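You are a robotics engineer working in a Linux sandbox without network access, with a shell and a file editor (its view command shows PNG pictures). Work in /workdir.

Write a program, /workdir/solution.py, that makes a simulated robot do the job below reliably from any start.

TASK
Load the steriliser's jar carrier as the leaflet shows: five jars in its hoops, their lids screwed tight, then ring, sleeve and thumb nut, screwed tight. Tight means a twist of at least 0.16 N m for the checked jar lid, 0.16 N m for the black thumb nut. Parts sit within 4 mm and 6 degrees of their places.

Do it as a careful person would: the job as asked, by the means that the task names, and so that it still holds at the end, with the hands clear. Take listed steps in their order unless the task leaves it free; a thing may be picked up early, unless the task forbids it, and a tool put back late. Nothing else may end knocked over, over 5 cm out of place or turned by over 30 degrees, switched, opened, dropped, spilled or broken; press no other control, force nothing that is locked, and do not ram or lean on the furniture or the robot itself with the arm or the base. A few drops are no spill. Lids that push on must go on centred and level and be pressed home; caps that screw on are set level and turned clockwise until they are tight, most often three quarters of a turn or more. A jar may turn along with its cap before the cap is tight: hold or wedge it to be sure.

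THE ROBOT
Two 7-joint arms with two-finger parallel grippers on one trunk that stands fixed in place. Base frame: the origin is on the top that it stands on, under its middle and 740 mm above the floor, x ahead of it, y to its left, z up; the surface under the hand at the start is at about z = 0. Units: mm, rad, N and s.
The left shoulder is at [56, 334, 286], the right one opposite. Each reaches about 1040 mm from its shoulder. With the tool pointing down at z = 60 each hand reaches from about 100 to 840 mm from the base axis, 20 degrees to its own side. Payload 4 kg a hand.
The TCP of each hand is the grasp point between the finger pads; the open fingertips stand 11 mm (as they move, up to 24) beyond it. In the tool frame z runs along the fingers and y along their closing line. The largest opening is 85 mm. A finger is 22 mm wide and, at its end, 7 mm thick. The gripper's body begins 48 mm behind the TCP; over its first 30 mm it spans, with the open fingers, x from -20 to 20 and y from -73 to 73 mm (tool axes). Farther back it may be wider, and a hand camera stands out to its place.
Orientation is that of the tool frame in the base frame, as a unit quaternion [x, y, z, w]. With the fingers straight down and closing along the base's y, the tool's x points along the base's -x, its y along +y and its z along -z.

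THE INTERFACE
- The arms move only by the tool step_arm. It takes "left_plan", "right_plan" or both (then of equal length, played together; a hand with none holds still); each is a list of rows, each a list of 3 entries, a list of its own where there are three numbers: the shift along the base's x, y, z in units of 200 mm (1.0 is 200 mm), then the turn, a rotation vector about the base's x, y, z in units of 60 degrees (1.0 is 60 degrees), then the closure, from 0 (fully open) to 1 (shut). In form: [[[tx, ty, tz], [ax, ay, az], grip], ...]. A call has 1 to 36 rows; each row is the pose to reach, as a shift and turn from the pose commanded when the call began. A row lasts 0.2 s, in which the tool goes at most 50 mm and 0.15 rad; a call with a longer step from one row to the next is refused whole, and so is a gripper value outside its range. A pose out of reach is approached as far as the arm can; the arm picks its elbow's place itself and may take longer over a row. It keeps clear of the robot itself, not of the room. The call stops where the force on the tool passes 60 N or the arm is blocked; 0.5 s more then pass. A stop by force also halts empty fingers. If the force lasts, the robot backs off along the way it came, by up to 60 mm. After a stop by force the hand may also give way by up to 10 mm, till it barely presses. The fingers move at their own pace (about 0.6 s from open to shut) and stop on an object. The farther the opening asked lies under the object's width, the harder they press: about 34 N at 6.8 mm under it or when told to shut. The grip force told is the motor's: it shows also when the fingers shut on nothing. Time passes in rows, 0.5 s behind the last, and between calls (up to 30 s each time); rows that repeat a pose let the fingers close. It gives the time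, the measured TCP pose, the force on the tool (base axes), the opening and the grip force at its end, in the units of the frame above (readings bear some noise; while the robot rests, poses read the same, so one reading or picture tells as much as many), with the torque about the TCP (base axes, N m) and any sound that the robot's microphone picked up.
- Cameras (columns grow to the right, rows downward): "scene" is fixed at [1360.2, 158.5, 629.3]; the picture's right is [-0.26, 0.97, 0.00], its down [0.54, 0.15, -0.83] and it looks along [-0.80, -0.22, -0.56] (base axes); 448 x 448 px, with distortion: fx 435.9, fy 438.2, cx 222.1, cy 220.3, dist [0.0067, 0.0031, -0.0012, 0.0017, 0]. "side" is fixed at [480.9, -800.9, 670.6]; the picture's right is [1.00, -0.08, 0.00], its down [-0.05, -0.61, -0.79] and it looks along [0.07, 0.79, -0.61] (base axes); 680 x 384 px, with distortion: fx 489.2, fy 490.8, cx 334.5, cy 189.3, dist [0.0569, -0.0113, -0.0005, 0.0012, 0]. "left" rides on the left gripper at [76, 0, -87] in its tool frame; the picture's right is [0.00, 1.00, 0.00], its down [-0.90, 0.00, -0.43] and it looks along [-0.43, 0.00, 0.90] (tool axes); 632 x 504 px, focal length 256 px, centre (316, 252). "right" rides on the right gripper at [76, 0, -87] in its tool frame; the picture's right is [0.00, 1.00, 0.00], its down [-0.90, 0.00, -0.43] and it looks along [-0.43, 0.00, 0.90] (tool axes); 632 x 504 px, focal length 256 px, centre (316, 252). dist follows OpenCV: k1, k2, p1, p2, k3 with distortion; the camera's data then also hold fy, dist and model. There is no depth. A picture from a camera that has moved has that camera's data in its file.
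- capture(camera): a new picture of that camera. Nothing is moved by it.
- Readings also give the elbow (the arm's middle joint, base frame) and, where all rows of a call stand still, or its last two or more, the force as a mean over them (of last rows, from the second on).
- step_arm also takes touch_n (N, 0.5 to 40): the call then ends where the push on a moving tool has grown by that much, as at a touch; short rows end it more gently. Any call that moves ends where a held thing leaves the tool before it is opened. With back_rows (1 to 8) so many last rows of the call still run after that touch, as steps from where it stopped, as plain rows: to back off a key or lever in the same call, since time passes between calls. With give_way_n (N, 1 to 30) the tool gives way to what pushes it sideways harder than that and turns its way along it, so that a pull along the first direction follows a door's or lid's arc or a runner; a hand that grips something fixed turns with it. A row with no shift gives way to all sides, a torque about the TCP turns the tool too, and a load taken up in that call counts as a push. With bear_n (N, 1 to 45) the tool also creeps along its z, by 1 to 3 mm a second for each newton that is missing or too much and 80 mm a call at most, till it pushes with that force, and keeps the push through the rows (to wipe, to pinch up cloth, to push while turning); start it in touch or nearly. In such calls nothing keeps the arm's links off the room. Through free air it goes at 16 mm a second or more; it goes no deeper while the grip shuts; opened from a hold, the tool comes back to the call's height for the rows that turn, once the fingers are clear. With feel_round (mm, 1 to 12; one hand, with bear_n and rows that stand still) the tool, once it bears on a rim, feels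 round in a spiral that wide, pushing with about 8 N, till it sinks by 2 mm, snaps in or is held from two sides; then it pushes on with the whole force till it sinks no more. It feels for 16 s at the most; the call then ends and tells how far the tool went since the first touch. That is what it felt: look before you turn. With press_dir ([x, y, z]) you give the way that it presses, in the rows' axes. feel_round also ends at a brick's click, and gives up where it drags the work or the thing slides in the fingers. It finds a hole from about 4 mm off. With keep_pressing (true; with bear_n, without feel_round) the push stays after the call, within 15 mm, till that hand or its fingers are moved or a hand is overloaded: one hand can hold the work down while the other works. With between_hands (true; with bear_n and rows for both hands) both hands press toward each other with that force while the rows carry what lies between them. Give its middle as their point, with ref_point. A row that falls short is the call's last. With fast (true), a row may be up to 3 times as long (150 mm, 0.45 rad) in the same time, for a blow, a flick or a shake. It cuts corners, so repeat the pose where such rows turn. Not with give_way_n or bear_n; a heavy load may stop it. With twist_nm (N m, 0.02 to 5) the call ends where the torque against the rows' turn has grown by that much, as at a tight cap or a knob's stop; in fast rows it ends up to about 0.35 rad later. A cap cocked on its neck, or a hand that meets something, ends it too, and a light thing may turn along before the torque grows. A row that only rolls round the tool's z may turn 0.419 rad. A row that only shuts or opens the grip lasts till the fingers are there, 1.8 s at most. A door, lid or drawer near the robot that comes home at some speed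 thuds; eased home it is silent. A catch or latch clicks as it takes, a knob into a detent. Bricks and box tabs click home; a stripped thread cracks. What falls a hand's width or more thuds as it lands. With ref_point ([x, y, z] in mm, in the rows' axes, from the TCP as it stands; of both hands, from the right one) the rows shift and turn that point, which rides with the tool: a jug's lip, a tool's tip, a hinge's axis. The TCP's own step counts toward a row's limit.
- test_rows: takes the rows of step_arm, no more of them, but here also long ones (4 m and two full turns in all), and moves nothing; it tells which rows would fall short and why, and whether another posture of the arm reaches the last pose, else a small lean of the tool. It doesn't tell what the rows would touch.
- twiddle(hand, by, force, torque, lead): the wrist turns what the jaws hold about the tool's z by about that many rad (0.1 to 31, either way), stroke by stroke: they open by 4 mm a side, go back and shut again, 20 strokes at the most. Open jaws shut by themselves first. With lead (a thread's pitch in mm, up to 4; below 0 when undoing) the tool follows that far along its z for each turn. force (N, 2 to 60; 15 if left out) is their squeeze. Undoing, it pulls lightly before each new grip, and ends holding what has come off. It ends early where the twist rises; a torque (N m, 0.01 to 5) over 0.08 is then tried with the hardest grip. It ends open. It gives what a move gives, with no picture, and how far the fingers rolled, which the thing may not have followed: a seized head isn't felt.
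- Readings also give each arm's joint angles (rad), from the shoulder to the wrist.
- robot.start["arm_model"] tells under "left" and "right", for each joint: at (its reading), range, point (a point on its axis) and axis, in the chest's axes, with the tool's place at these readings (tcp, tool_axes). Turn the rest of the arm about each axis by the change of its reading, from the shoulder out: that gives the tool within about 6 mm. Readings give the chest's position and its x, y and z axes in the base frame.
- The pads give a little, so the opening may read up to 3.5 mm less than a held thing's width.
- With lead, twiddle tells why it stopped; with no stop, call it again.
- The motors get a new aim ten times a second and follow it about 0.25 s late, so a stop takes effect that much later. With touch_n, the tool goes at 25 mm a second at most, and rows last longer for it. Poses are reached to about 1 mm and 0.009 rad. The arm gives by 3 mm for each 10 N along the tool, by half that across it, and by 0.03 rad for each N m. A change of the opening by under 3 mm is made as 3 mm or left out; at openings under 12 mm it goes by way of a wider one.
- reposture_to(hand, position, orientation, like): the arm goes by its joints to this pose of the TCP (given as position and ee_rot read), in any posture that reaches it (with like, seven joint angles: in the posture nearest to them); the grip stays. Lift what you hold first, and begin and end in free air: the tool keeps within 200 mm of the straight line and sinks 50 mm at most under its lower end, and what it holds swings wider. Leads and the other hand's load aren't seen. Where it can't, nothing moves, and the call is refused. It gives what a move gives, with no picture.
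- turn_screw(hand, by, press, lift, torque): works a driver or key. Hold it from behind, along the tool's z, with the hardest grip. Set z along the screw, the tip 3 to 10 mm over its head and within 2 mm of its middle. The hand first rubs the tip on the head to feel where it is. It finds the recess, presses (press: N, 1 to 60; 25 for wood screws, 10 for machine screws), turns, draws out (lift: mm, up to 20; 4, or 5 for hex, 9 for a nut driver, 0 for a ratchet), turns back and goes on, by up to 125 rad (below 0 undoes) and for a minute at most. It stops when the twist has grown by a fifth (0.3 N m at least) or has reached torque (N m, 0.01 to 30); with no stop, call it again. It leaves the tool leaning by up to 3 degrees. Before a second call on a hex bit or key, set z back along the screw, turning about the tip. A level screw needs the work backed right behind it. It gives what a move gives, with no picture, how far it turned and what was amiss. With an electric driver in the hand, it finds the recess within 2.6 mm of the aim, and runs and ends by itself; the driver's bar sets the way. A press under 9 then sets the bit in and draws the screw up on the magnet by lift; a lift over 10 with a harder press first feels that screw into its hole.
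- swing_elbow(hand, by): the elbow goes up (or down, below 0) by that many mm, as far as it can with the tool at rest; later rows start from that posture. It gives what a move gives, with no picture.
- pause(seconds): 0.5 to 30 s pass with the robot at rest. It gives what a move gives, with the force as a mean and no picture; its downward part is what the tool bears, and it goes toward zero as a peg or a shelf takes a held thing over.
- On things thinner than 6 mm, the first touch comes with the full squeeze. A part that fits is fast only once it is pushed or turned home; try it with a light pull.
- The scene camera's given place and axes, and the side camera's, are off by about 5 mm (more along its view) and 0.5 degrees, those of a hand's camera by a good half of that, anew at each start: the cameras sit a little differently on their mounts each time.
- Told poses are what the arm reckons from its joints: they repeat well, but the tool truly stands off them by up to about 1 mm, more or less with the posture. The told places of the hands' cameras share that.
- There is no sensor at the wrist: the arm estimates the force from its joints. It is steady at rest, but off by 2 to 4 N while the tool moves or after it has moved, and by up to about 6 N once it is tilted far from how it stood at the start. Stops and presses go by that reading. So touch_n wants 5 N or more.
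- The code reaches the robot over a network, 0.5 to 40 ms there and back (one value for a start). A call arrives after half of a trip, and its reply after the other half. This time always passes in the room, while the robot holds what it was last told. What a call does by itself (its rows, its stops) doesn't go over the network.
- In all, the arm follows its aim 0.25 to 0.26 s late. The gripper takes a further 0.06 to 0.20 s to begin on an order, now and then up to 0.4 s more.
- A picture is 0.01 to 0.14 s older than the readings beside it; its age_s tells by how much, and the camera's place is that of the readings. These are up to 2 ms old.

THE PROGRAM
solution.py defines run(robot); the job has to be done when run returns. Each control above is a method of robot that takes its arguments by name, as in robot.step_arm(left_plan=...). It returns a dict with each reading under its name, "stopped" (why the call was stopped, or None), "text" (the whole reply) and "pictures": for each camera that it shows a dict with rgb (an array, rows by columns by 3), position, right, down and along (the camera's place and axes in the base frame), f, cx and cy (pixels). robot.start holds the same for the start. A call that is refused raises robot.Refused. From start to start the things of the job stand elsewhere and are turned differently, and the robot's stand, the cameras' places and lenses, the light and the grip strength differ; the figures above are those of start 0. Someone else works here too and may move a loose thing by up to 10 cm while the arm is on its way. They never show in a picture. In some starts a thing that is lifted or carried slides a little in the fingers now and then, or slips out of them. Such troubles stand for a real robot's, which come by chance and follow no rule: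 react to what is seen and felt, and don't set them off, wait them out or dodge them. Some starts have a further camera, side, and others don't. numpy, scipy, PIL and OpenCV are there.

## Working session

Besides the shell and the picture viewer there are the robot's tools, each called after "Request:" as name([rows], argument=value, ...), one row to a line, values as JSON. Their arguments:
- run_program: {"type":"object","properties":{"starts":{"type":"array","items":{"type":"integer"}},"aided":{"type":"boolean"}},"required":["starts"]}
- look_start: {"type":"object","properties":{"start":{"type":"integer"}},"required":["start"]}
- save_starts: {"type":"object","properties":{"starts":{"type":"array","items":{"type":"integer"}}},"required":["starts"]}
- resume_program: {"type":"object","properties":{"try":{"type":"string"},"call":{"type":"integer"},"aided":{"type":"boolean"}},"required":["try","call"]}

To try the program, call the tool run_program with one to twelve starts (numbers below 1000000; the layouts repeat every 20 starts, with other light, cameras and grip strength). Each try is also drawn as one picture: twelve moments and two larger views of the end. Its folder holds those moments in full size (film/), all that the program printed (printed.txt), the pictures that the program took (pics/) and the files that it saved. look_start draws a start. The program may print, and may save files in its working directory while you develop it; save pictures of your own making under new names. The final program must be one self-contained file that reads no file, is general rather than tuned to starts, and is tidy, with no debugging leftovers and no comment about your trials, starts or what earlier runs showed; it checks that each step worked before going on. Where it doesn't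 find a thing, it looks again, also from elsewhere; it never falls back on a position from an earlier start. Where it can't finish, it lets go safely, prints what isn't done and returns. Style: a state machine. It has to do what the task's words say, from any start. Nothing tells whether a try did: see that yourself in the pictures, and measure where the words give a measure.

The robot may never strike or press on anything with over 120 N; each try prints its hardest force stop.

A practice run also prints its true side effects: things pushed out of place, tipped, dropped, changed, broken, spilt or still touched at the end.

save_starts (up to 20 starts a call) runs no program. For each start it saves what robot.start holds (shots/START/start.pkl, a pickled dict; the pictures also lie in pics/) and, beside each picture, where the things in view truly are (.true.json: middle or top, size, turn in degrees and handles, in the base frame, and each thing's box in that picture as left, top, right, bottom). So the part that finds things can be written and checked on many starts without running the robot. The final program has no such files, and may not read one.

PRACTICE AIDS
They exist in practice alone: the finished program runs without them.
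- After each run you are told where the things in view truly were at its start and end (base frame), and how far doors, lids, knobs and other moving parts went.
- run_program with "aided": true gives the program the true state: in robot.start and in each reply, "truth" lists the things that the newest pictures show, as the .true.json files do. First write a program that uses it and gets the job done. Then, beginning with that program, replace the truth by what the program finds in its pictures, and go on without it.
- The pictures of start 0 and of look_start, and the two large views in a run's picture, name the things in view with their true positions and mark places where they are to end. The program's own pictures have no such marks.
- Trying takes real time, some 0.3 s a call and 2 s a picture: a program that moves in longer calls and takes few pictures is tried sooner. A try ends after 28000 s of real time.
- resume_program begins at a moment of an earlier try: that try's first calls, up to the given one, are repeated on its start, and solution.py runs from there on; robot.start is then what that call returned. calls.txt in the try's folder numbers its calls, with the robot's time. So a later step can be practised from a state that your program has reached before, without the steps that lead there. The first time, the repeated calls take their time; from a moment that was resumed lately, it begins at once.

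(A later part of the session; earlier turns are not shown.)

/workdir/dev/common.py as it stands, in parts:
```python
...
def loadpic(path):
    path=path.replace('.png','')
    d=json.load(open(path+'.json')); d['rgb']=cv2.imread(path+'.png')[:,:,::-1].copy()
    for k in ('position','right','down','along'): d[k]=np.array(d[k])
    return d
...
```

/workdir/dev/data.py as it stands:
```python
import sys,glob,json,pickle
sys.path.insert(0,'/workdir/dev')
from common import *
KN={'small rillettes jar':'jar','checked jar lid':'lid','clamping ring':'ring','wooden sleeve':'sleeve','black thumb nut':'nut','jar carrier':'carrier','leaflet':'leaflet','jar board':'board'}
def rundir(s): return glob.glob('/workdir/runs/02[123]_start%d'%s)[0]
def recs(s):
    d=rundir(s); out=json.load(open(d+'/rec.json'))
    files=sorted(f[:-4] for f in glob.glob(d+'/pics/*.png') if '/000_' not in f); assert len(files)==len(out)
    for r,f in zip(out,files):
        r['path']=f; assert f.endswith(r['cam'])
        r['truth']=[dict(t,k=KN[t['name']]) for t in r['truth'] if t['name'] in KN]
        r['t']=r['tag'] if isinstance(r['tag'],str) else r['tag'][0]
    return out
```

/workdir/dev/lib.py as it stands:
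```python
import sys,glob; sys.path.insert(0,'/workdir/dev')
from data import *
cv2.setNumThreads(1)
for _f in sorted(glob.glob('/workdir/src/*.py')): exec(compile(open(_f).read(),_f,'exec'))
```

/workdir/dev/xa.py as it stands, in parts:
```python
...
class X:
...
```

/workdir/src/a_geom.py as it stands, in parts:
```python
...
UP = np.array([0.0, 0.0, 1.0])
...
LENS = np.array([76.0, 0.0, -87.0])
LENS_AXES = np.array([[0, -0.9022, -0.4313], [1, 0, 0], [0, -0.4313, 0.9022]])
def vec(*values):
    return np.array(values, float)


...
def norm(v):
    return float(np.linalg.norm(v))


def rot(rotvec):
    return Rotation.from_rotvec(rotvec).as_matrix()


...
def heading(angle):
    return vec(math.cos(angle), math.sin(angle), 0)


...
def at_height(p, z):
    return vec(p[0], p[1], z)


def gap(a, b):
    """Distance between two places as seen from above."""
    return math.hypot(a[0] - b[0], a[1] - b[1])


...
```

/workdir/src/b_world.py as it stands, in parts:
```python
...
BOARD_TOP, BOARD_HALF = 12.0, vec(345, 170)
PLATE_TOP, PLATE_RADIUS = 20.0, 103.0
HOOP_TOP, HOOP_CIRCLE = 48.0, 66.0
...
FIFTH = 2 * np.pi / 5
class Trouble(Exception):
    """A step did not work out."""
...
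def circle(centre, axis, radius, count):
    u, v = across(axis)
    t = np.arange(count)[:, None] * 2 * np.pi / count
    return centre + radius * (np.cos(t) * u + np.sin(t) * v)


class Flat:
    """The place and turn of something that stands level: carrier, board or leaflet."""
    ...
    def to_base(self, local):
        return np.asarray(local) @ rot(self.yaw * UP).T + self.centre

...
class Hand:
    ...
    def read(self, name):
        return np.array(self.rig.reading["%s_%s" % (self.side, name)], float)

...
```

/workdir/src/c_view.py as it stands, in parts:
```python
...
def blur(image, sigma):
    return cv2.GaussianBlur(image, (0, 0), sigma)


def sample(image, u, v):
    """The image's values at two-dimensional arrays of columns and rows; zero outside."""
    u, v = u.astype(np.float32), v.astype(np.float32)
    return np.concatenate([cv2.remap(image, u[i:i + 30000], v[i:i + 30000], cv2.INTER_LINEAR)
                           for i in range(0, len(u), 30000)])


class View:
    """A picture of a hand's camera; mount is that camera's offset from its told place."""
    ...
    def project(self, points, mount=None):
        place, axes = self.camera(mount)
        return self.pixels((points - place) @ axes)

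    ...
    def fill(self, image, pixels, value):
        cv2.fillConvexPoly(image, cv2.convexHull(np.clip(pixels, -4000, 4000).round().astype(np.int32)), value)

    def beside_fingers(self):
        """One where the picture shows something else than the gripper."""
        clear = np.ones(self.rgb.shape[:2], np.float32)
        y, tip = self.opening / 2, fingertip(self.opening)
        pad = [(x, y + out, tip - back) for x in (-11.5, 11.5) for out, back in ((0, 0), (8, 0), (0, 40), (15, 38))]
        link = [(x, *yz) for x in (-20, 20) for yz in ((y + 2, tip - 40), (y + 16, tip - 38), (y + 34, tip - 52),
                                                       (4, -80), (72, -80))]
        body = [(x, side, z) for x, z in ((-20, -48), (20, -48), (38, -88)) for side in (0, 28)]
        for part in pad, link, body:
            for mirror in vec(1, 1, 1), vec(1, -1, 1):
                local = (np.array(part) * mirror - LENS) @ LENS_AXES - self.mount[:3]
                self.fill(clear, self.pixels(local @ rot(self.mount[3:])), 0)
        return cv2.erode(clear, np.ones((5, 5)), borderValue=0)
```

View /workdir/v/a.png

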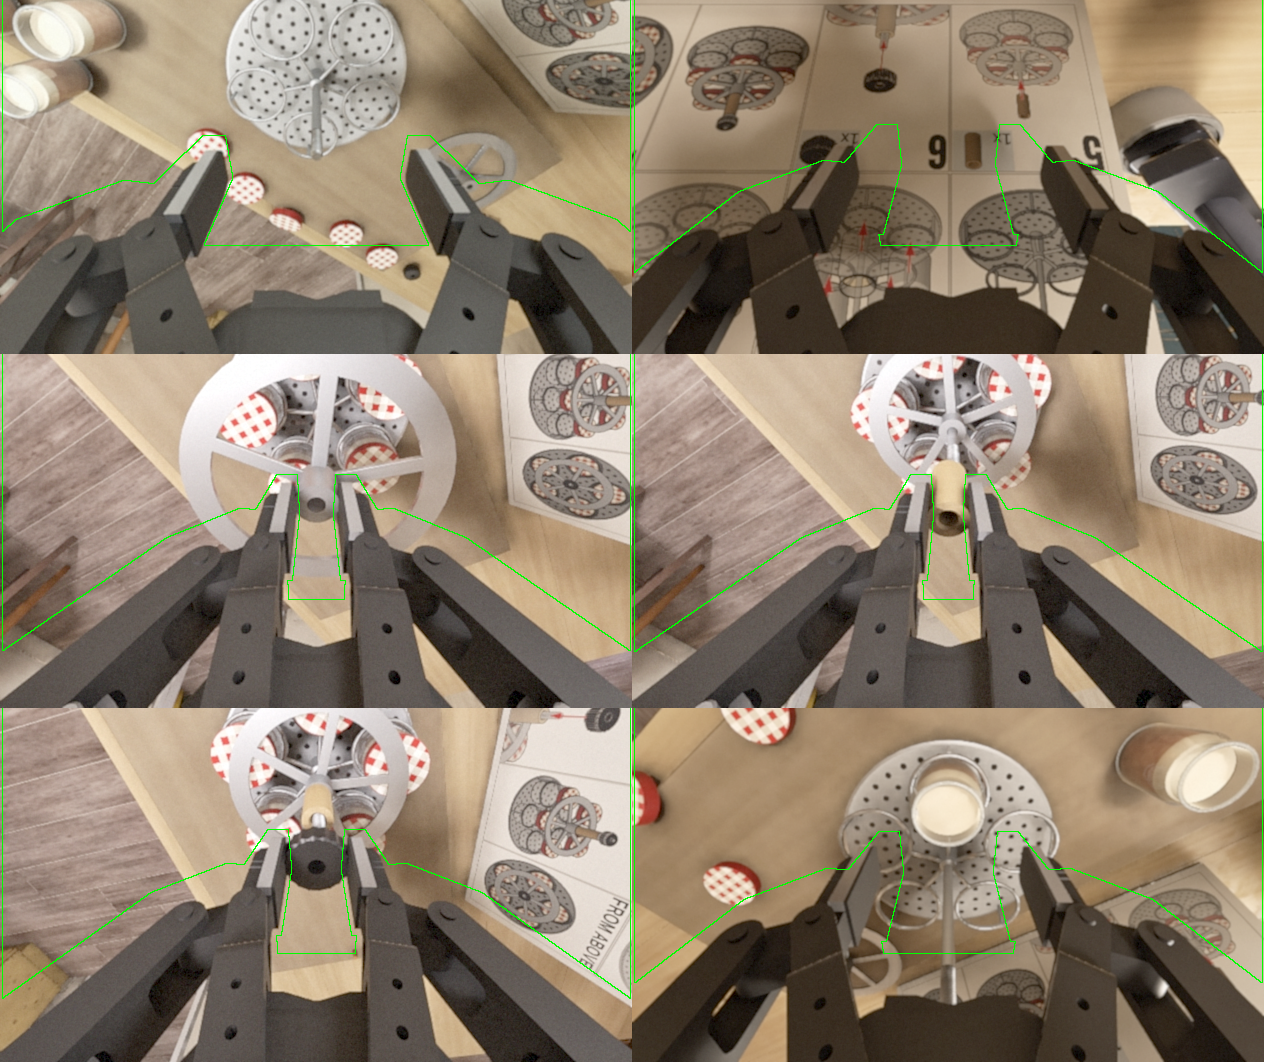

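```bash
cd /workdir; python3 - <<'E'
s=open('src/c_view.py').read()
i=s.index("        body = [")
s=s[:i]+'''        for part in pad, link:
            for mirror in vec(1, 1, 1), vec(1, -1, 1):
                local = (np.array(part) * mirror - LENS) @ LENS_AXES - self.mount[:3]
                self.fill(clear, self.pixels(local @ rot(self.mount[3:])), 0)
        clear[int(0.84 * len(clear)):] = 0
        return cv2.erode(clear, np.ones((5, 5)), borderValue=0)

    def from_above(self, centre, half, step):
        """Brightness and validity of the picture, laid out on a level square."""
        offsets = np.arange(-half, half + step / 2, step)
        places = centre + np.stack(np.meshgrid(offsets, offsets, [0.0]), -1)[:, :, 0]
        u, v = np.moveaxis(self.project(places), -1, 0)
        return sample(self.rgb, u, v).mean(-1), sample(self.clear, u, v)


def climb(score, start, spread, rounds=14, count=160, seed=0):
    """Finds the highest score near start by sampling ever more closely round the best tries."""
    random, best, spread = np.random.default_rng(seed), np.array(start, float), np.array(spread, float)
    middle, shape = best, np.diag(spread)
    for _ in range(rounds):
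        tries = np.vstack([best, middle, middle + random.normal(size=(count, len(best))) @ shape])
        values = score(tries)
        elite = tries[np.argsort(-values)[:count // 8]]
        best, middle = elite[0], elite.mean(0)
        covariance = 0.8 * np.cov(elite.T) + 0.2 * shape.T @ shape + np.diag((0.004 * spread) ** 2)
        shape = np.linalg.cholesky(covariance).T
    return best, float(values.max())


# ---------------------------------------------------------------- the carrier, known by the holes in its plate

HOLES = np.array([(22.6 + 13.83 * k) * heading((j + k % 2 / 2) * FIFTH / (2 + k)) + UP * PLATE_TOP
                  for k in range(6) for j in range(10 + 5 * k)])


def dark_spots(view, centre, half, step):
    """How much each place at the plate's level looks like one of its holes, and whether it is in sight."""
    grey, seen = view.from_above(at_height(centre, PLATE_TOP), half, step)
    grey = np.log(grey + 12)
    spots = blur(grey, 4.5 / step) - blur(grey, 1.6 / step)
    seen = (blur(seen, 3 / step) > 0.9).astype(np.float32)
    return spots * seen / np.sqrt(blur(spots ** 2 * seen, 8 / step) + 0.03 ** 2), seen


def hole_places(tries):
    """The holes, as complex numbers, for tries of x, y and yaw."""
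    return (tries[:, :1] + 1j * tries[:, 1:2]) + np.exp(1j * tries[:, 2:]) * (HOLES[:, 0] + 1j * HOLES[:, 1])


def match_holes(view, guess, reach, turn):
    """The carrier near a guess in one view, how surely it is there, and the pixels of the holes seen."""
    half = PLATE_RADIUS + reach + 15
    spots, seen = dark_spots(view, guess.centre, half, 1.0)

    def score(tries):
        at = hole_places(tries) + half * (1 + 1j)
        return sample(spots, at.real, at.imag).sum(1) / np.sqrt(sample(seen, at.real, at.imag).sum(1) + 10)

    shifts = np.arange(-reach, reach + 0.1, 2.0)
    tries = np.stack(np.meshgrid(shifts, shifts, guess.yaw + np.arange(-turn, turn, 0.03)), -1).reshape(-1, 3)
    best, sureness = climb(score, tries[score(tries).argmax()], (1, 1, 0.015), 7, 64)
    at = hole_places(best[None])[0] + half * (1 + 1j)
    window = (np.arange(-3, 4) + 1j * np.arange(-3, 4)[:, None]).ravel()
    window = window[np.abs(window) < 3.5]
    for _ in range(4):
        weight = np.maximum(sample(spots, (at[:, None] + window).real, (at[:, None] + window).imag), 0) ** 2
        at = at + weight @ window / (weight.sum(1) + 1e-6)
    found = np.flatnonzero(weight.max(1) > 2.5)
    places = np.column_stack([at.real - half, at.imag - half, np.full(len(at), PLATE_TOP)]) + guess.centre
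    return Flat(*(guess.centre[:2] + best[:2]), best[2]), sureness, (found, view.project(places[found]))


def search_carrier(views, centre, half):
    """The surest carrier in a wide square, or None."""
    offsets = np.hypot(*np.meshgrid(*[np.arange(-104, 105, 2.0)] * 2))
    rings = np.cos(2 * np.pi * (offsets - 22.6) / 13.83) * (np.abs(offsets - 57.2) < 41.5)
    matches = []
    for view in views:
        fit = cv2.filter2D(dark_spots(view, centre, half, 2.0)[0], -1, rings, borderType=cv2.BORDER_CONSTANT)
        for _ in range(3):
            row, column = np.unravel_index(fit.argmax(), fit.shape)
            cv2.circle(fit, (int(column), int(row)), 4, 0, -1)
            guess = Flat(centre[0] + 2 * column - half, centre[1] + 2 * row - half, 0)
            matches.append(match_holes(view, guess, 4, FIFTH / 2)[:2])
    carrier, sureness = max(matches, key=lambda match: match[1])
    return carrier if sureness > 9 else None


def calibrate(views, carrier):
    """Corrects the mount of one hand's camera by its views of the carrier; gives the carrier as it sees it."""
    matches = [(view, *match_holes(view, carrier, 8, 0.04)) for view in views]
    matches = [(view, *holes) for view, _, sureness, holes in matches if sureness > 9]
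    if len(matches) < 2:
        raise Trouble("the carrier's holes could not be made out")

    def misses(x):
        holes, slack = Flat(*x[6:9]).to_base(HOLES), x[9:].reshape(-1, 3)
        errors = [(view.project(holes[found] + off, x[:6]) - pixels).ravel()
                  for (view, found, pixels), off in zip(matches, slack)]
        errors = np.concatenate(errors) / 0.25
        return np.r_[0.5 * errors / (1 + errors ** 2 / 4) ** 0.25, x[:3] / 3, x[3:6] / 0.005, slack.ravel() / 0.4]

    x = least_squares(misses, np.r_[views[0].mount, carrier.centre[:2], carrier.yaw, np.zeros(3 * len(matches))],
                      x_scale="jac").x
    views[0].mount[:] = x[:6]
    for view in views:
        view.clear = view.beside_fingers()
    calibrate.dbg=(len(matches),[len(m[1]) for m in matches],np.median(np.abs(misses(x)))*0.5,x[9:].reshape(-1,3))
    return Flat(*x[6:9])
'''
open('src/c_view.py','w').write(s)
E
cat > dev/c1.py <<'E'
exec(open('/workdir/dev/lib.py').read())
out={}
for s in map(int,sys.argv[1:]):
    t0=time.time(); R=recs(s); M={'left':np.zeros(6),'right':np.zeros(6)}
    V=[(r,View(loadpic(r['path']),M[r['cam']],85)) for r in R if r['t'] in('survey','calib') and r['cam'] in M]
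    c=search_carrier([v for r,v in V if r['t']=='survey'],vec(480,-30,0),320)
    T=[t for r in R for t in r['truth'] if t['k']=='carrier']; t1=time.time()-t0
    for h in M:
        tt=[t for r in R if r['cam']==h and r['t']=='calib' for t in r['truth'] if t['k']=='carrier']
        if gap(tt[0]['centre'],T[0]['centre'])>1 or gap(tt[-1]['centre'],T[0]['centre'])>1:
            vs=[v for r,v in V if r['cam']==h and r['t']=='calib'][-3:]; c=search_carrier(vs[-1:],c.centre,200)
        else: vs=[v for r,v in V if r['cam']==h]
        k=calibrate(vs,c); t=tt[-1]
        print(s,h[0],(k.centre[:2]-t['centre'][:2]).round(1),'%.1f'%((np.degrees(k.yaw)-t['yaw']-90+36)%72-36),M[h][:3].round(1),np.degrees(M[h][3:]).round(2),calibrate.dbg[1],'%.2f'%calibrate.dbg[2],calibrate.dbg[3].std(0).round(2),'%.1f %.1f'%(t1,time.time()-t0))
    pickle.dump(M,open('/workdir/v/mount%d.pkl'%s,'wb'))
E
python3 dev/c1.py $(seq 20 29) > /tmp/a.txt 2>&1 & python3 dev/c1.py $(seq 30 39) > /tmp/b.txt 2>&1; wait; cat /tmp/a.txt /tmp/b.txt
```

```text
20 l [ 0.2 -1.3] 0.1 [ 0.5 -1.8 -6.8] [-0.31  0.24  0.24] [86, 118, 80, 120, 121, 102] 0.20 [1.24 1.57 0.11] 1.4 4.2
20 r [-0.4  8.2] -0.1 [  1.2   6.7 -14.1] [0.02 0.16 0.01] [110, 116, 117] 0.07 [0.39 0.94 0.31] 1.4 4.5
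21 l [-0.4 -0.5] 0.2 [-2.2  2.3 -8.6] [0.04 0.15 0.02] [66, 80, 114, 118, 79] 0.14 [0.87 0.9  0.34] 1.3 1.9
21 r [1.8 2.2] 0.1 [-2.1 -0.6 -3.2] [-0.05  0.08 -0.17] [49, 118, 119, 115, 97, 120] 0.16 [1.06 1.58 0.6 ] 1.3 2.4
22 l [-2.  -2.3] 0.2 [  2.   -2.4 -10.8] [-0.23  0.25  0.1 ] [85, 122, 115, 120, 124, 113] 0.15 [1.2  1.98 0.14] 0.9 1.6
22 r [-2.3  2.3] 0.2 [ 0.7 -1.5 -5.2] [-0.49 -0.13  0.06] [120, 121, 121, 124, 121, 112] 0.15 [1.36 2.32 0.46] 0.9 2.0
23 l [-0.1 -1.4] 0.2 [-0.1  2.4 -8.2] [-0.18  0.23 -0.06] [102, 94, 119, 118, 104] 0.13 [0.94 1.01 0.34] 1.0 1.4
23 r [1.4 1.7] 0.2 [ 0.7 -0.3 -1.9] [-0.32 -0.02 -0.16] [81, 113, 121, 117, 100, 119] 0.16 [1.19 1.83 0.47] 1.0 1.9
24 l [-0.8 -0.8] 0.2 [-1.5  1.  -8.8] [-0.21  0.55  0.04] [111, 83, 121, 116, 105] 0.13 [1.17 1.22 0.21] 1.1 1.4
24 r [0.6 1.3] -0.0 [ -2.1   0.7 -11.7] [ 0.19 -0.33 -0.18] [118, 114, 113, 97, 120] 0.12 [1.16 1.41 0.3 ] 1.1 2.1
25 l [-0.1 -2.3] 0.2 [-0.1  0.8 -8.2] [ 0.05 -0.12 -0.02] [123, 117, 93] 0.11 [0.21 0.23 0.26] 1.2 1.6
25 r [ 1.  -0.6] 0.1 [ 3.  -0.4 -7.3] [-0.02  0.14  0.05] [120, 112, 105] 0.13 [0.26 0.27 0.24] 1.2 1.8
26 l [ 0.1 -2.2] -0.1 [ 0.9 -1.5 -5.5] [-0.34  0.02  0.06] [46, 115, 115, 120, 118, 121] 0.16 [1.26 1.93 0.84] 1.0 1.4
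26 r [0.7 1. ] -0.0 [-2.5 -1.7 -7. ] [-0.25  0.15 -0.21] [125, 122, 129, 124, 124, 106] 0.13 [1.25 1.68 0.86] 1.0 5.2
27 l [-0.9 -2.7] -0.1 [-1.3 -0.5 -9.5] [-0.1  -0.34  0.08] [86, 106, 67, 114, 117, 102] 0.18 [1.17 1.63 0.12] 1.0 2.2
27 r [-0.4  1.2] -0.1 [-1.3  0.9 -5.9] [-0.27  0.08 -0.14] [111, 117, 112, 114, 100, 121] 0.15 [1.35 2.19 0.37] 1.0 4.9
Traceback (most recent call last):
  File "/workdir/dev/c1.py", line 13, in <module>
    k=calibrate(vs,c); t=tt[-1]
  File "/workdir/src/c_view.py", line 147, in calibrate
    raise Trouble("the carrier's holes could not be made out")
Trouble: the carrier's holes could not be made out
30 l [-0.1 -3.2] -0.0 [-1.3  0.5 -9. ] [ 0.01 -0.16 -0.01] [86, 114, 120, 119, 105] 0.19 [1.22 1.62 0.22] 1.3 4.3
30 r [0.6 2.1] -0.0 [ 1.6 -1.1 -6.3] [-0.07  0.19  0.3 ] [116, 121, 118, 116, 103, 121] 0.14 [1.3  2.12 0.41] 1.3 4.8
31 l [ 0.2 -2. ] 0.1 [ 4.4 -1.9 -3.9] [-0.11 -0.2  -0.03] [94, 120, 106, 123, 120, 113] 0.15 [1.31 1.69 0.31] 1.3 1.9
31 r [-1.2  1.4] -0.0 [ -0.3   0.8 -12. ] [0.04 0.12 0.11] [120, 119, 113, 117, 110, 121] 0.13 [1.26 2.27 0.36] 1.3 2.3
32 l [-0.8 -2.1] -0.1 [-0.5 -4.1 -6.3] [-0.42 -0.03 -0.08] [47, 126, 119, 122, 123, 117] 0.15 [1.25 1.85 0.67] 1.1 1.9
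32 r [0.2 0.3] 0.0 [ -1.4   2.7 -10.7] [-0.24 -0.15  0.08] [119, 120, 127, 120, 120, 99] 0.14 [1.18 1.74 0.78] 1.1 2.4
33 l [-1.3 -2.4] -0.0 [ 0.6 -1.1 -4.2] [-0.58  0.03 -0.22] [87, 124, 114, 121, 118, 97] 0.15 [1.39 2.15 0.3 ] 1.0 1.5
33 r [-0.3  1.1] -0.0 [-0.5 -0.5 -6.6] [-0.17  0.02 -0.08] [118, 123, 121, 125, 114, 98] 0.15 [1.15 1.99 0.55] 1.0 2.3
34 l [ 0.8 -1.2] 0.2 [-0.5 -0.2 -8.9] [-0.38 -0.05  0.22] [90, 118, 90, 121, 118, 107] 0.15 [1.34 1.64 0.13] 1.2 2.0
34 r [-0.1  1.8] -0.1 [  2.    1.  -10.1] [-0.55 -0.33 -0.11] [107, 111, 109, 113, 101, 116] 0.14 [1.28 2.22 0.44] 1.2 2.6
35 l [-1.1 -3.4] 0.1 [-1.2  1.8 -6.4] [-0.55 -0.18  0.38] [50, 121, 118, 121, 123, 110] 0.17 [1.28 2.07 0.97] 0.8 1.3
35 r [0.3 0.6] 0.3 [ -0.4   1.9 -10.6] [-0.03  0.31 -0.12] [122, 119, 128, 123, 122, 96] 0.14 [1.08 1.69 0.8 ] 0.8 1.7
36 l [-0.3 -1.6] 0.2 [-0.4 -1.8 -8.8] [ 0.07  0.28 -0.  ] [99, 56, 119, 123, 94] 0.17 [1.01 1.   0.16] 1.4 4.1
36 r [0.2 0.7] 0.1 [-0.9  1.5 -1.3] [-0.15  0.03  0.22] [111, 121, 117, 116, 96, 120] 0.15 [1.29 2.16 0.38] 1.4 4.5
37 l [-0.7 -0.7] 0.6 [ 0.7 -1.2 -9.6] [-0.03  0.29 -0.13] [103, 90, 124, 121, 101] 0.16 [0.8  0.84 0.3 ] 1.6 4.3
37 r [-1.5  2.9] 0.5 [ 0.5  1.9 -5.9] [-0.33 -0.11 -0.16] [79, 129, 123, 125, 112, 121] 0.15 [1.26 2.07 0.59] 1.6 5.2
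38 l [-0.6 -1.6] 0.0 [ 1.7  0.7 -6.5] [ 0.2  -0.1   0.18] [81, 109, 96, 122, 118, 99] 0.17 [1.45 1.61 0.15] 0.7 0.9
Traceback (most recent call last):
  File "/workdir/dev/c1.py", line 13, in <module>
    k=calibrate(vs,c); t=tt[-1]
  File "/workdir/src/c_view.py", line 147, in calibrate
    raise Trouble("the carrier's holes could not be made out")
Trouble: the carrier's holes could not be made out
```

```bash
cd /workdir; cat > dev/c2.py <<'E'
exec(open('/workdir/dev/lib.py').read())
D=[]
for s in range(20,40):
    R=recs(s)
    for h in('left','right'):
        m=np.array([0,0,-6.,0,0,0]); obs=[]
        for r in R:
            if r['cam']!=h: continue
            t=[t for t in r['truth'] if t['k']=='carrier']
            if not t: continue
            t=t[0]; v=View(loadpic(r['path']),m,85); c=Flat(*t['centre'][:2],np.radians(t['yaw']+90))
            k,sure,(f,px)=match_holes(v,c,10,0.04)
            if sure>12 and len(f)>60:
                # per view PnP
                def res(x): return (v.project(c.to_base(HOLES[f]),x)-px).ravel()
                q=least_squares(res,m,loss='cauchy',f_scale=0.3,x_scale=[1,1,1,.003,.003,.003]); e=np.linalg.norm(q.fun.reshape(-1,2),axis=1); g=e<0.5
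                obs.append(dict(told=v.told,f=f[g],px=px[g],c=(*c.centre[:2],c.yaw),tag=r['t'],x=q.x,e=np.median(e),res=q.fun.reshape(-1,2)[g],focal=v.focal))
        D.append((s,h,obs))
pickle.dump(D,open('/workdir/v/holes.pkl','wb'))
for s,h,obs in D[4:8]:
    for o in obs: print(s,h[0],o['tag'],len(o['f']),'%.2f'%o['e'],o['told'][0].round(),o['x'][:3].round(1),np.degrees(o['x'][3:]).round(2))
E
python3 dev/c2.py
```

```text
22 l survey 67 0.15 [516. 244. 395.] [ -6.1   3.3 -12.4] [0.35 0.1  0.19]
22 l survey 108 0.09 [549. 320. 389.] [ 11.7   1.  -12.8] [-0.01  0.08  0.22]
22 l survey 104 0.09 [560. 166. 406.] [  6.   -2.5 -15. ] [0.06 0.17 0.3 ]
22 l calib 100 0.12 [406. -78. 301.] [  2.5   0.4 -10.8] [ 0.08 -0.03  0.21]
22 l calib 102 0.12 [547. -89. 301.] [  1.3  -0.8 -11.4] [0.27 0.08 0.22]
22 l calib 87 0.15 [520.  78. 302.] [  3.5  -2.1 -12.1] [0.12 0.26 0.31]
22 l far 62 0.23 [663.  92. 221.] [ 8.8  1.1 -8.2] [0.05 0.12 0.32]
22 l near 47 0.26 [626.  68. 166.] [ 7.4  0.2 -7.1] [-0.    0.2   0.32]
22 l far 58 0.24 [675. 176. 220.] [10.2 -1.4 -9.7] [0.12 0.21 0.37]
22 r survey 99 0.13 [ 517. -330.  396.] [ 8.1  3.4 -6. ] [-0.02 -0.14  0.35]
22 r survey 106 0.09 [ 520. -318.  393.] [-5.8 -0.2 -8.3] [-0.42 -0.41  0.13]
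22 r survey 107 0.08 [ 483. -164.  408.] [ 0.2 -0.8 -8.3] [-0.22 -0.32  0.23]
22 r calib 100 0.13 [ 500. -141.  303.] [-0.8 -1.7 -5.5] [-0.3  -0.35  0.21]
22 r calib 98 0.14 [552. -10. 302.] [ 1.5 -1.5 -5.7] [-0.13 -0.07  0.38]
22 r calib 82 0.18 [384.  11. 302.] [ 1.2 -1.2 -5.2] [-0.54 -0.12  0.37]
22 r far 86 0.17 [ 453. -158.  278.] [-2.3  1.7 -3.5] [-0.5  -0.2   0.29]
22 r near 63 0.24 [ 432. -197.  222.] [-3.5  1.6 -2.1] [-0.43 -0.19  0.27]
23 l survey 78 0.15 [550. 319. 389.] [  7.1   4.1 -10.1] [-0.1  -0.04  0.08]
23 l survey 66 0.16 [560. 165. 406.] [  2.4   2.6 -10.6] [-0.06 -0.12  0.1 ]
23 l calib 105 0.10 [415. -19. 301.] [ 0.5  2.5 -8. ] [-0.12  0.03  0.11]
23 l calib 104 0.13 [556. -15. 301.] [-0.   3.3 -7.6] [-0.2   0.02  0.06]
23 l calib 76 0.24 [512. 148. 301.] [ 0.4  1.7 -8.7] [-0.08 -0.04  0.1 ]
23 r survey 68 0.13 [ 519. -329.  396.] [10.7  7.1 -1.3] [ 0.05 -0.3  -0.07]
23 r survey 101 0.11 [ 522. -318.  394.] [-5.1 -0.1 -6.5] [-0.03 -0.1   0.04]
23 r survey 105 0.12 [ 484. -164.  408.] [ 3.7 -0.  -5.8] [-0.12 -0.13  0.02]
23 r calib 98 0.13 [518. -72. 302.] [ 2.3  0.8 -2.2] [-0.11 -0.14  0.  ]
23 r calib 82 0.19 [554.  65. 302.] [ 1.3  2.  -1.6] [-0.09 -0.29 -0.07]
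23 r calib 101 0.19 [385.  69. 302.] [ 1.5 -0.2 -2.9] [ 0.12 -0.24 -0.01]
23 r far 87 0.16 [ 294. -163.  278.] [-6.  -0.3 -2.4] [ 0.06 -0.12 -0.02]
23 r far 89 0.14 [354. -60. 277.] [-2.5 -0.3 -2.3] [ 0.05 -0.12 -0.  ]
23 r near 80 0.20 [ 338. -101.  223.] [-3.6 -0.9 -1.3] [ 0.08 -0.09 -0.05]
23 r far 94 0.14 [ 386. -176.  278.] [-3.9 -0.3 -2.6] [ 0.07 -0.17 -0.03]
23 r near 49 0.16 [ 381. -222.  223.] [-5.5 -0.7 -1.2] [ 0.1  -0.13 -0.05]
23 r far 89 0.15 [ 451. -135.  278.] [-3.1  0.8 -1.4] [ 0.07 -0.08  0.02]
23 r near 63 0.16 [ 448. -181.  222.] [-4.2  0.3 -0.2] [ 0.12 -0.07  0.  ]
23 r far 62 0.27 [516. -82. 222.] [-1.7  2.1  0.5] [ 0.18 -0.09  0.  ]
```

```bash
cd /workdir; cat > dev/c3.py <<'E'
exec(open('/workdir/dev/lib.py').read())
D=[d for d in pickle.load(open('/workdir/v/holes.pkl','rb')) if d[0] not in (25,) and len(d[2])>5]
ring=np.concatenate([[k]*(10+5*k) for k in range(6)]); dirs=HOLES[:,:2]/np.linalg.norm(HOLES[:,:2],axis=1)[:,None]
def res1(g,x,obs):
    H=np.column_stack([dirs*g[:6][ring][:,None],np.full(135,g[6])]); out=[]
    for o in obs:
        c=Flat(*(np.array(o['c'])+x[6:9])); p=o['told'][0]+o['told'][1]@x[:3]; A=o['told'][1]@rot(x[3:6])
        l=(c.to_base(H[o['f']])-p)@A; out.append((l[:,:2]/l[:,2:]*o['focal']+[316+g[7],252+g[8]]-o['px']).ravel()/np.sqrt(len(o['f']))*3)
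    return np.r_[np.concatenate(out)/0.3,x[:3]/2.5,x[3:6]/0.005,x[6:8]/0.7,x[8]/0.006]
g=np.r_[(22.6+13.83*np.arange(6))*0.972,20,-.5,-.5]; X=np.zeros((len(D),9))
for it in range(4):
    S=np.zeros((9,9)); b=np.zeros(9); keep=[]
    for i,(s,h,obs) in enumerate(D):
        r=res1(g,X[i],obs); Jg=np.array([(res1(g+e*1e-4,X[i],obs)-r)/1e-4 for e in np.eye(9)]).T; Jx=np.array([(res1(g,X[i]+e*1e-5,obs)-r)/1e-5 for e in np.eye(9)]).T
        W=np.linalg.inv(Jx.T@Jx); B=Jg.T@Jx; S+=Jg.T@Jg-B@W@B.T; b+=Jg.T@r-B@W@Jx.T@r; keep.append((W,B,Jx.T@r))
    dg=-np.linalg.solve(S,b); g+=dg
    for i,(W,B,c) in enumerate(keep): X[i]-=W@(c+B.T@dg)
print(g,np.sqrt(np.diag(np.linalg.inv(S)))); X[:,3:6]*=57.3; X[:,8]*=57.3; print(X.mean(0),X.std(0))
for h in('left','right'): print(h,X[[d[1]==h for d in D]].mean(0))
X[:,3:6]/=57.3; X[:,8]/=57.3
for i in (4,5,6):
    print([ (o['tag'][0],*(res1(g,X[i],[o])[:-9].reshape(-1,2).mean(0)*0.1*np.sqrt(len(o['f']))).round(2).tolist()) for o in D[i][2]])
E
python3 dev/c3.py
```

```text
[22.04 35.5  48.97 62.5  75.98 89.51 20.44 -0.35 -0.44] [0.02 0.02 0.02 0.01 0.01 0.01 0.14 0.04 0.05]
[-0.16 -0.03 -0.98  0.01  0.03  0.03 -0.02 -0.1   0.05] [1.41 1.61 3.26 0.21 0.19 0.18 0.93 0.58 0.12]
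left [-0.05 -0.21 -1.24 -0.02  0.03  0.09 -0.12 -0.13  0.05]
right [-0.24  0.11 -0.78  0.02  0.03 -0.02  0.06 -0.08  0.05]
[('s', -0.12, -0.0), ('s', -0.02, 0.13), ('s', 0.19, 0.08), ('c', -0.01, 0.06), ('c', 0.1, 0.01), ('c', 0.22, -0.05), ('f', -0.19, 0.02), ('n', -0.04, 0.19), ('f', 0.05, -0.44)]
[('s', 0.3, -0.06), ('s', -0.46, -0.18), ('s', -0.09, -0.03), ('c', 0.07, 0.25), ('c', -0.09, -0.02), ('c', 0.09, 0.11), ('f', -0.1, -0.23), ('n', 0.13, 0.14)]
[('s', -0.14, 0.05), ('s', 0.26, 0.17), ('s', 0.0, 0.07), ('c', -0.0, -0.03), ('c', 0.12, -0.03), ('c', 0.02, -0.26), ('f', -0.09, 0.09), ('f', -0.02, 0.2), ('n', 0.2, 0.09), ('f', 0.1, -0.11), ('n', -0.2, -0.03), ('f', 0.0, -0.1), ('n', -0.09, -0.11), ('f', -0.05, 0.05)]
```

```bash
cd /workdir; sed -i 's/(22.6 + 13.83 \* k)/(22 + 13.5 * k)/; s/(offsets - 22.6) \/ 13.83) \* (np.abs(offsets - 57.2) < 41.5)/(offsets - 22) \/ 13.5) * (np.abs(offsets - 55.75) < 40.5)/; s/x\[:3\] \/ 3, x\[3:6\] \/ 0.005, slack.ravel() \/ 0.4/x[:3] \/ vec(1.6, 1.6, 3.4), x[3:6] \/ 0.004, slack.ravel() \/ 0.3/' src/c_view.py; sed -i 's/PLATE_TOP, PLATE_RADIUS = 20.0/PLATE_TOP, PLATE_RADIUS = 20.4/' src/b_world.py
python3 dev/c1.py $(seq 20 29) > /tmp/a.txt 2>&1 & python3 dev/c1.py $(seq 30 39) > /tmp/b.txt 2>&1; wait; cat /tmp/a.txt /tmp/b.txt | sed 's/\[[0-9, ]*\] //; s/  */ /g'
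```

```text
20 l [0.6 0.4] 0.1 [ 0. -1.5 -0.3] [-0.05 0.25 0.24] 0.13 [0.08 0.12 0.15] 1.0 4.5
20 r [0. 1.] 0.1 [ 1. 1.6 -7.1] [ 0.07 0.26 -0.14] 0.08 [0.12 0.13 0.16] 1.0 4.9
21 l [-0.3 0.1] 0.0 [-1.3 1.8 -1.5] [ 0.13 -0.12 0.15] 0.10 [0.19 0.23 0.1 ] 0.9 1.1
21 r [1.4 0.3] 0.0 [-1.4 0.9 2.8] [ 0.33 -0.03 -0.13] 0.10 [0.09 0.21 0.29] 0.9 1.6
22 l [-1.8 -0. ] 0.2 [ 1.8 -1.7 -4.2] [0.1 0.24 0.04] 0.07 [0.08 0.09 0.06] 0.8 2.9
22 r [-2.5 0.6] 0.2 [ 0.2 -1.8 1.8] [-0.27 -0.08 0.08] 0.09 [0.15 0.32 0.26] 0.8 3.3
23 l [ 0.2 -0.5] 0.1 [ 0.1 1.8 -0.9] [-0.12 0.04 0.01] 0.10 [0.07 0.08 0.06] 0.9 1.9
23 r [ 1.2 -0.2] 0.2 [1. 0.4 4.5] [-0.02 -0.09 -0.14] 0.09 [0.07 0.09 0.19] 0.9 3.3
24 l [-0.3 0.4] 0.1 [-1.9 1. -1.8] [-0.07 0.44 0.14] 0.10 [0.07 0.12 0.12] 0.9 1.4
24 r [0.6 0.4] 0.0 [-2.1 0.7 -4.2] [ 0.35 -0.19 -0.21] 0.07 [0.1 0.17 0.13] 0.9 3.2
25 l [ 1.1 -1.2] 0.2 [-0.1 0. -1.2] [ 0.05 -0.11 -0.01] 0.11 [0.06 0.06 0.17] 1.3 1.7
25 r [ 2. -0.1] 0.1 [ 2.7 -0.9 -0.3] [0.01 0.18 0.03] 0.13 [0.09 0.05 0.16] 1.3 2.4
26 l [0.5 0.1] 0.0 [ 0.1 -0.1 0.2] [0.01 0.09 0.02] 0.08 [0.05 0.08 0.03] 0.9 1.7
26 r [ 0.6 -0.1] -0.0 [-2.7 -2.8 0.2] [-0.09 0.18 -0.2 ] 0.09 [0.15 0.06 0.11] 0.9 4.5
27 l [-0.5 -0.8] -0.1 [-1.5 -0.6 -3.1] [ 0.11 -0.36 0.08] 0.12 [0.04 0.09 0.06] 0.9 1.5
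27 r [-0.3 -0.6] -0.1 [-1.4 0.8 0.9] [-0.05 0.1 -0.14] 0.09 [0.09 0.18 0.04] 0.9 2.1
28 l [-0.1 -1.4] -0.0 [ 3.2 -0.4 -8.2] [0.11 0.41 0.68] 0.10 [0.15 0.08 0.1 ] 1.0 1.5
28 r [ 1.8 -0.7] 0.0 [ 0.1 -1.3 4.1] [0.01 0.23 0.17] 0.10 [0.14 0.21 0.16] 1.0 2.1
29 l [0. 0.] -0.0 [ 0.1 1.1 -3.1] [-0.14 0.27 0.07] 0.08 [0.06 0.14 0.16] 0.4 0.6
29 r [0.8 0.7] 0.0 [-0.1 -2.8 0.9] [ 0.03 -0.08 0.31] 0.11 [0.07 0.09 0.08] 0.4 0.9
30 l [ 0.2 -1.5] -0.1 [-1.3 0.5 -2.7] [ 0.25 -0.19 -0.01] 0.12 [0.11 0.14 0.05] 0.6 2.3
30 r [0.6 0.2] 0.0 [ 1.4 -1.2 0.6] [0.14 0.2 0.31] 0.07 [0.06 0.12 0.08] 0.6 4.5
31 l [0.7 0. ] 0.1 [ 3.8 -2.1 2.7] [ 0.1 -0.18 -0.03] 0.09 [0.12 0.13 0.2 ] 0.9 1.3
31 r [-1.1 -0.5] -0.0 [-0.4 0.7 -5. ] [0.26 0.14 0.12] 0.07 [0.1 0.24 0.15] 0.9 1.7
32 l [-0.5 0.2] -0.0 [-1.4 -2.6 -0.7] [-0.06 0.04 -0.12] 0.08 [0.16 0.14 0.18] 0.7 1.1
32 r [ 0.2 -0.8] 0.0 [-1.6 1.4 -3.4] [-0.09 -0.12 0.1 ] 0.09 [0.08 0.12 0.1 ] 0.7 2.9
33 l [-1. -0.2] -0.0 [ 0.4 -0.9 2.4] [-0.31 0.02 -0.26] 0.09 [0.15 0.21 0.25] 0.9 1.4
33 r [-0.4 -0.7] 0.0 [-0.9 -0.8 0.2] [ 0.05 0.08 -0.05] 0.09 [0.08 0.08 0.15] 0.9 2.1
34 l [1.2 0.7] 0.2 [-0.9 -0.2 -2.3] [-0.15 -0.04 0.21] 0.09 [0.16 0.15 0.13] 1.1 2.0
34 r [-0.1 -0.1] -0.0 [ 1.7 0.9 -3.2] [-0.33 -0.31 -0.1 ] 0.08 [0.1 0.2 0.21] 1.1 2.3
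35 l [-0.8 -1.1] 0.2 [-2. 2.9 -0.6] [-0.21 -0.11 0.33] 0.09 [0.06 0.18 0.21] 0.8 2.6
35 r [ 0.2 -0.5] 0.3 [-0.8 0.8 -3.3] [ 0.14 0.36 -0.1 ] 0.08 [0.18 0.1 0.1 ] 0.8 4.0
36 l [ 0.1 -0.5] 0.0 [ 0.1 -2.2 -1.8] [0.1 0.04 0.16] 0.14 [0.09 0.14 0.06] 0.6 1.2
36 r [ 0.3 -1.2] 0.1 [-0.9 1.1 5.4] [0.04 0.04 0.23] 0.08 [0.08 0.15 0.03] 0.6 1.7
37 l [-0.5 0.2] 0.5 [ 1.2 -1.3 -2.4] [ 0.08 0.07 -0.02] 0.13 [0.05 0.09 0.1 ] 0.9 4.1
37 r [-1.8 0.9] 0.5 [0.8 2.7 0.7] [-0.01 -0.18 -0.13] 0.09 [0.11 0.17 0.16] 0.9 4.5
38 l [0.1 0.1] 0.0 [1.3 0.4 0. ] [ 0.43 -0.12 0.17] 0.10 [0.17 0.11 0.09] 1.0 1.4
38 r [0.8 0.4] -0.0 [ 0.5 1.2 -8.9] [-0.31 -0.18 -0.25] 0.08 [0.07 0.11 0.09] 1.0 1.8
39 l [ 0.1 -0.5] 0.0 [ 0.8 0. -2.9] [-0.03 -0.02 0.25] 0.09 [0.11 0.06 0.08] 0.9 1.3
39 r [-0.6 -0.2] 0.1 [ 0.3 -2.2 -2.3] [ 0.15 -0.19 -0.16] 0.07 [0.1 0.1 0.1] 0.9 1.7
```

```bash
cd /workdir; python3 - <<'E'
s=open('src/c_view.py').read()
s=s.replace("match_holes(view, carrier, 8, 0.04)","match_holes(view, carrier, 18, 0.05)")
s=s.replace("""        errors = np.concatenate(errors) / 0.25
        return np.r_[0.5 * errors / (1 + errors ** 2 / 4) ** 0.25, x[:3] / vec(1.6, 1.6, 3.4), x[3:6] / 0.004, slack.ravel() / 0.3]
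""","""        errors = np.r_[np.concatenate(errors) / 0.4, slack.ravel() / 0.2]
        return np.r_[errors / (1 + errors ** 2 / 2) ** 0.25, x[:3] / vec(1.6, 1.6, 3.4), x[3:6] / 0.004]
""")
s=s.replace("""                      x_scale="jac").x""","""                      x_scale="jac", max_nfev=40).x""")
open('src/c_view.py','w').write(s)
E
cat > dev/c1.py <<'E'
exec(open('/workdir/dev/lib.py').read())
for s in map(int,sys.argv[1:]):
    t0=time.time(); R=recs(s); M={'left':np.zeros(6),'right':np.zeros(6)}
    V=[(r,View(loadpic(r['path']),M[r['cam']],85)) for r in R if r['t'] in('survey','calib') and r['cam'] in M]
    c=search_carrier([v for r,v in V if r['t']=='survey'],vec(480,-30,0),320); o=[]
    for h in M:
        try: k0=calibrate([v for r,v in V if r['cam']==h and r['t']=='survey'],c); n0=calibrate.dbg[0]
        except Trouble: k0=c; n0=0
        m0=M[h].copy(); vs=[v for r,v in V if r['cam']==h]
        k=search_carrier(vs[-1:],c.centre,220); k=calibrate(vs,k)
        P=vec(0,30,130); e=(m0[:3]+rot(m0[3:])@P)-(M[h][:3]+rot(M[h][3:])@P)
        o+=[h[0],n0,calibrate.dbg[0],e.round(1),(k0.centre-k.centre)[:2].round(1)]
    print(s,*o,'%.1f'%(time.time()-t0))
    pickle.dump(M,open('/workdir/v/mount%d.pkl'%s,'wb'))
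E
python3 dev/c1.py $(seq 20 29) > /tmp/a.txt 2>&1 & python3 dev/c1.py $(seq 30 39) > /tmp/b.txt 2>&1; wait; cat /tmp/a.txt /tmp/b.txt | sed 's/  */ /g'
```

```text
20 l 3 6 [ 0.2 0.3 -0.2] [ 0.5 -0.3] r 3 6 [-0.6 -0.4 0.3] [1.1 0.1] 3.2
21 l 2 5 [ 0.7 -0.6 0.3] [ 1. -0.4] r 3 6 [-0.2 0.1 -0.5] [ 0.6 -0.1] 2.6
22 l 3 6 [-0.5 0.4 0. ] [-1. -0.] r 3 6 [0.5 0.5 0.5] [-0.7 0.6] 3.1
23 l 3 6 [-0.1 -0. 0.1] [-0.1 -0. ] r 3 6 [-0.2 0.3 -0.4] [0.1 0.2] 2.5
24 l 3 6 [-0.1 0.1 -0.2] [-0.6 0.1] r 3 6 [-0.2 -0.1 0.1] [0.3 0.1] 3.1
25 l 3 3 [ 0.8 -0.3 0.3] [55.5 24.5] r 3 3 [-0.4 0.2 -0.3] [54.7 24.8] 2.9
26 l 3 6 [-0.2 0.2 0.1] [-0.4 -0. ] r 3 6 [-0. 0. -0.2] [0.2 0. ] 2.8
27 l 3 6 [ 0.7 -0.2 -0.3] [ 1.2 -0.4] r 3 6 [-0.2 0.3 -0.1] [0.2 0.4] 7.7
28 l 2 6 [ 0.3 -0. 0.6] [ 1. -0.2] r 3 6 [-0.2 -0.2 -0.4] [ 0.5 -0.2] 3.6
29 l 3 6 [-0.2 0.6 -0.3] [-0.1 -0.3] r 3 6 [ 0.3 -0.1 0. ] [-0.3 -0.1] 4.6
30 l 3 6 [-0.1 0.1 0.1] [-0. 0.1] r 3 6 [ 0.2 0.2 -0.1] [-0.3 0.1] 3.1
31 l 3 6 [-0.2 0.3 -0.3] [0.1 0. ] r 3 6 [ 0.4 -0.1 0.1] [-0.8 0.1] 3.0
32 l 3 6 [ 0. 0.3 -0.4] [ 0.7 -0.4] r 3 6 [ 0.2 -0.1 -0.1] [-0.3 -0.2] 3.0
33 l 3 6 [-0.3 0.1 0.5] [-0.8 -0.1] r 3 6 [-0.3 -0. -0.4] [0.6 0.1] 3.8
34 l 3 6 [ 0.2 0.3 -0.1] [ 0.3 -0.1] r 3 6 [-0.1 -0. 0.1] [-0.1 0.3] 2.6
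35 l 3 6 [ 0.5 -0.5 0.4] [ 1.3 -0.2] r 3 6 [-0.1 -0.4 -0.3] [ 0.1 -0.1] 3.0
36 l 3 6 [0.3 0.1 0.1] [ 0.4 -0.1] r 3 6 [ 0.2 -0.1 -0.1] [-0.2 0.1] 2.6
37 l 3 6 [-0.2 0.4 0. ] [-0.1 -0.1] r 3 6 [-0.3 -0.1 0.2] [0.8 0.2] 6.9
38 l 3 6 [ 0.6 0.1 -0.1] [ 1.2 -0.7] r 3 6 [-0.4 -0. -0.1] [0.7 0.1] 5.0
39 l 3 6 [0.2 0. 0.3] [0.3 0. ] r 3 6 [ 0.2 0.1 -0.1] [-0.6 -0.1] 3.1
```

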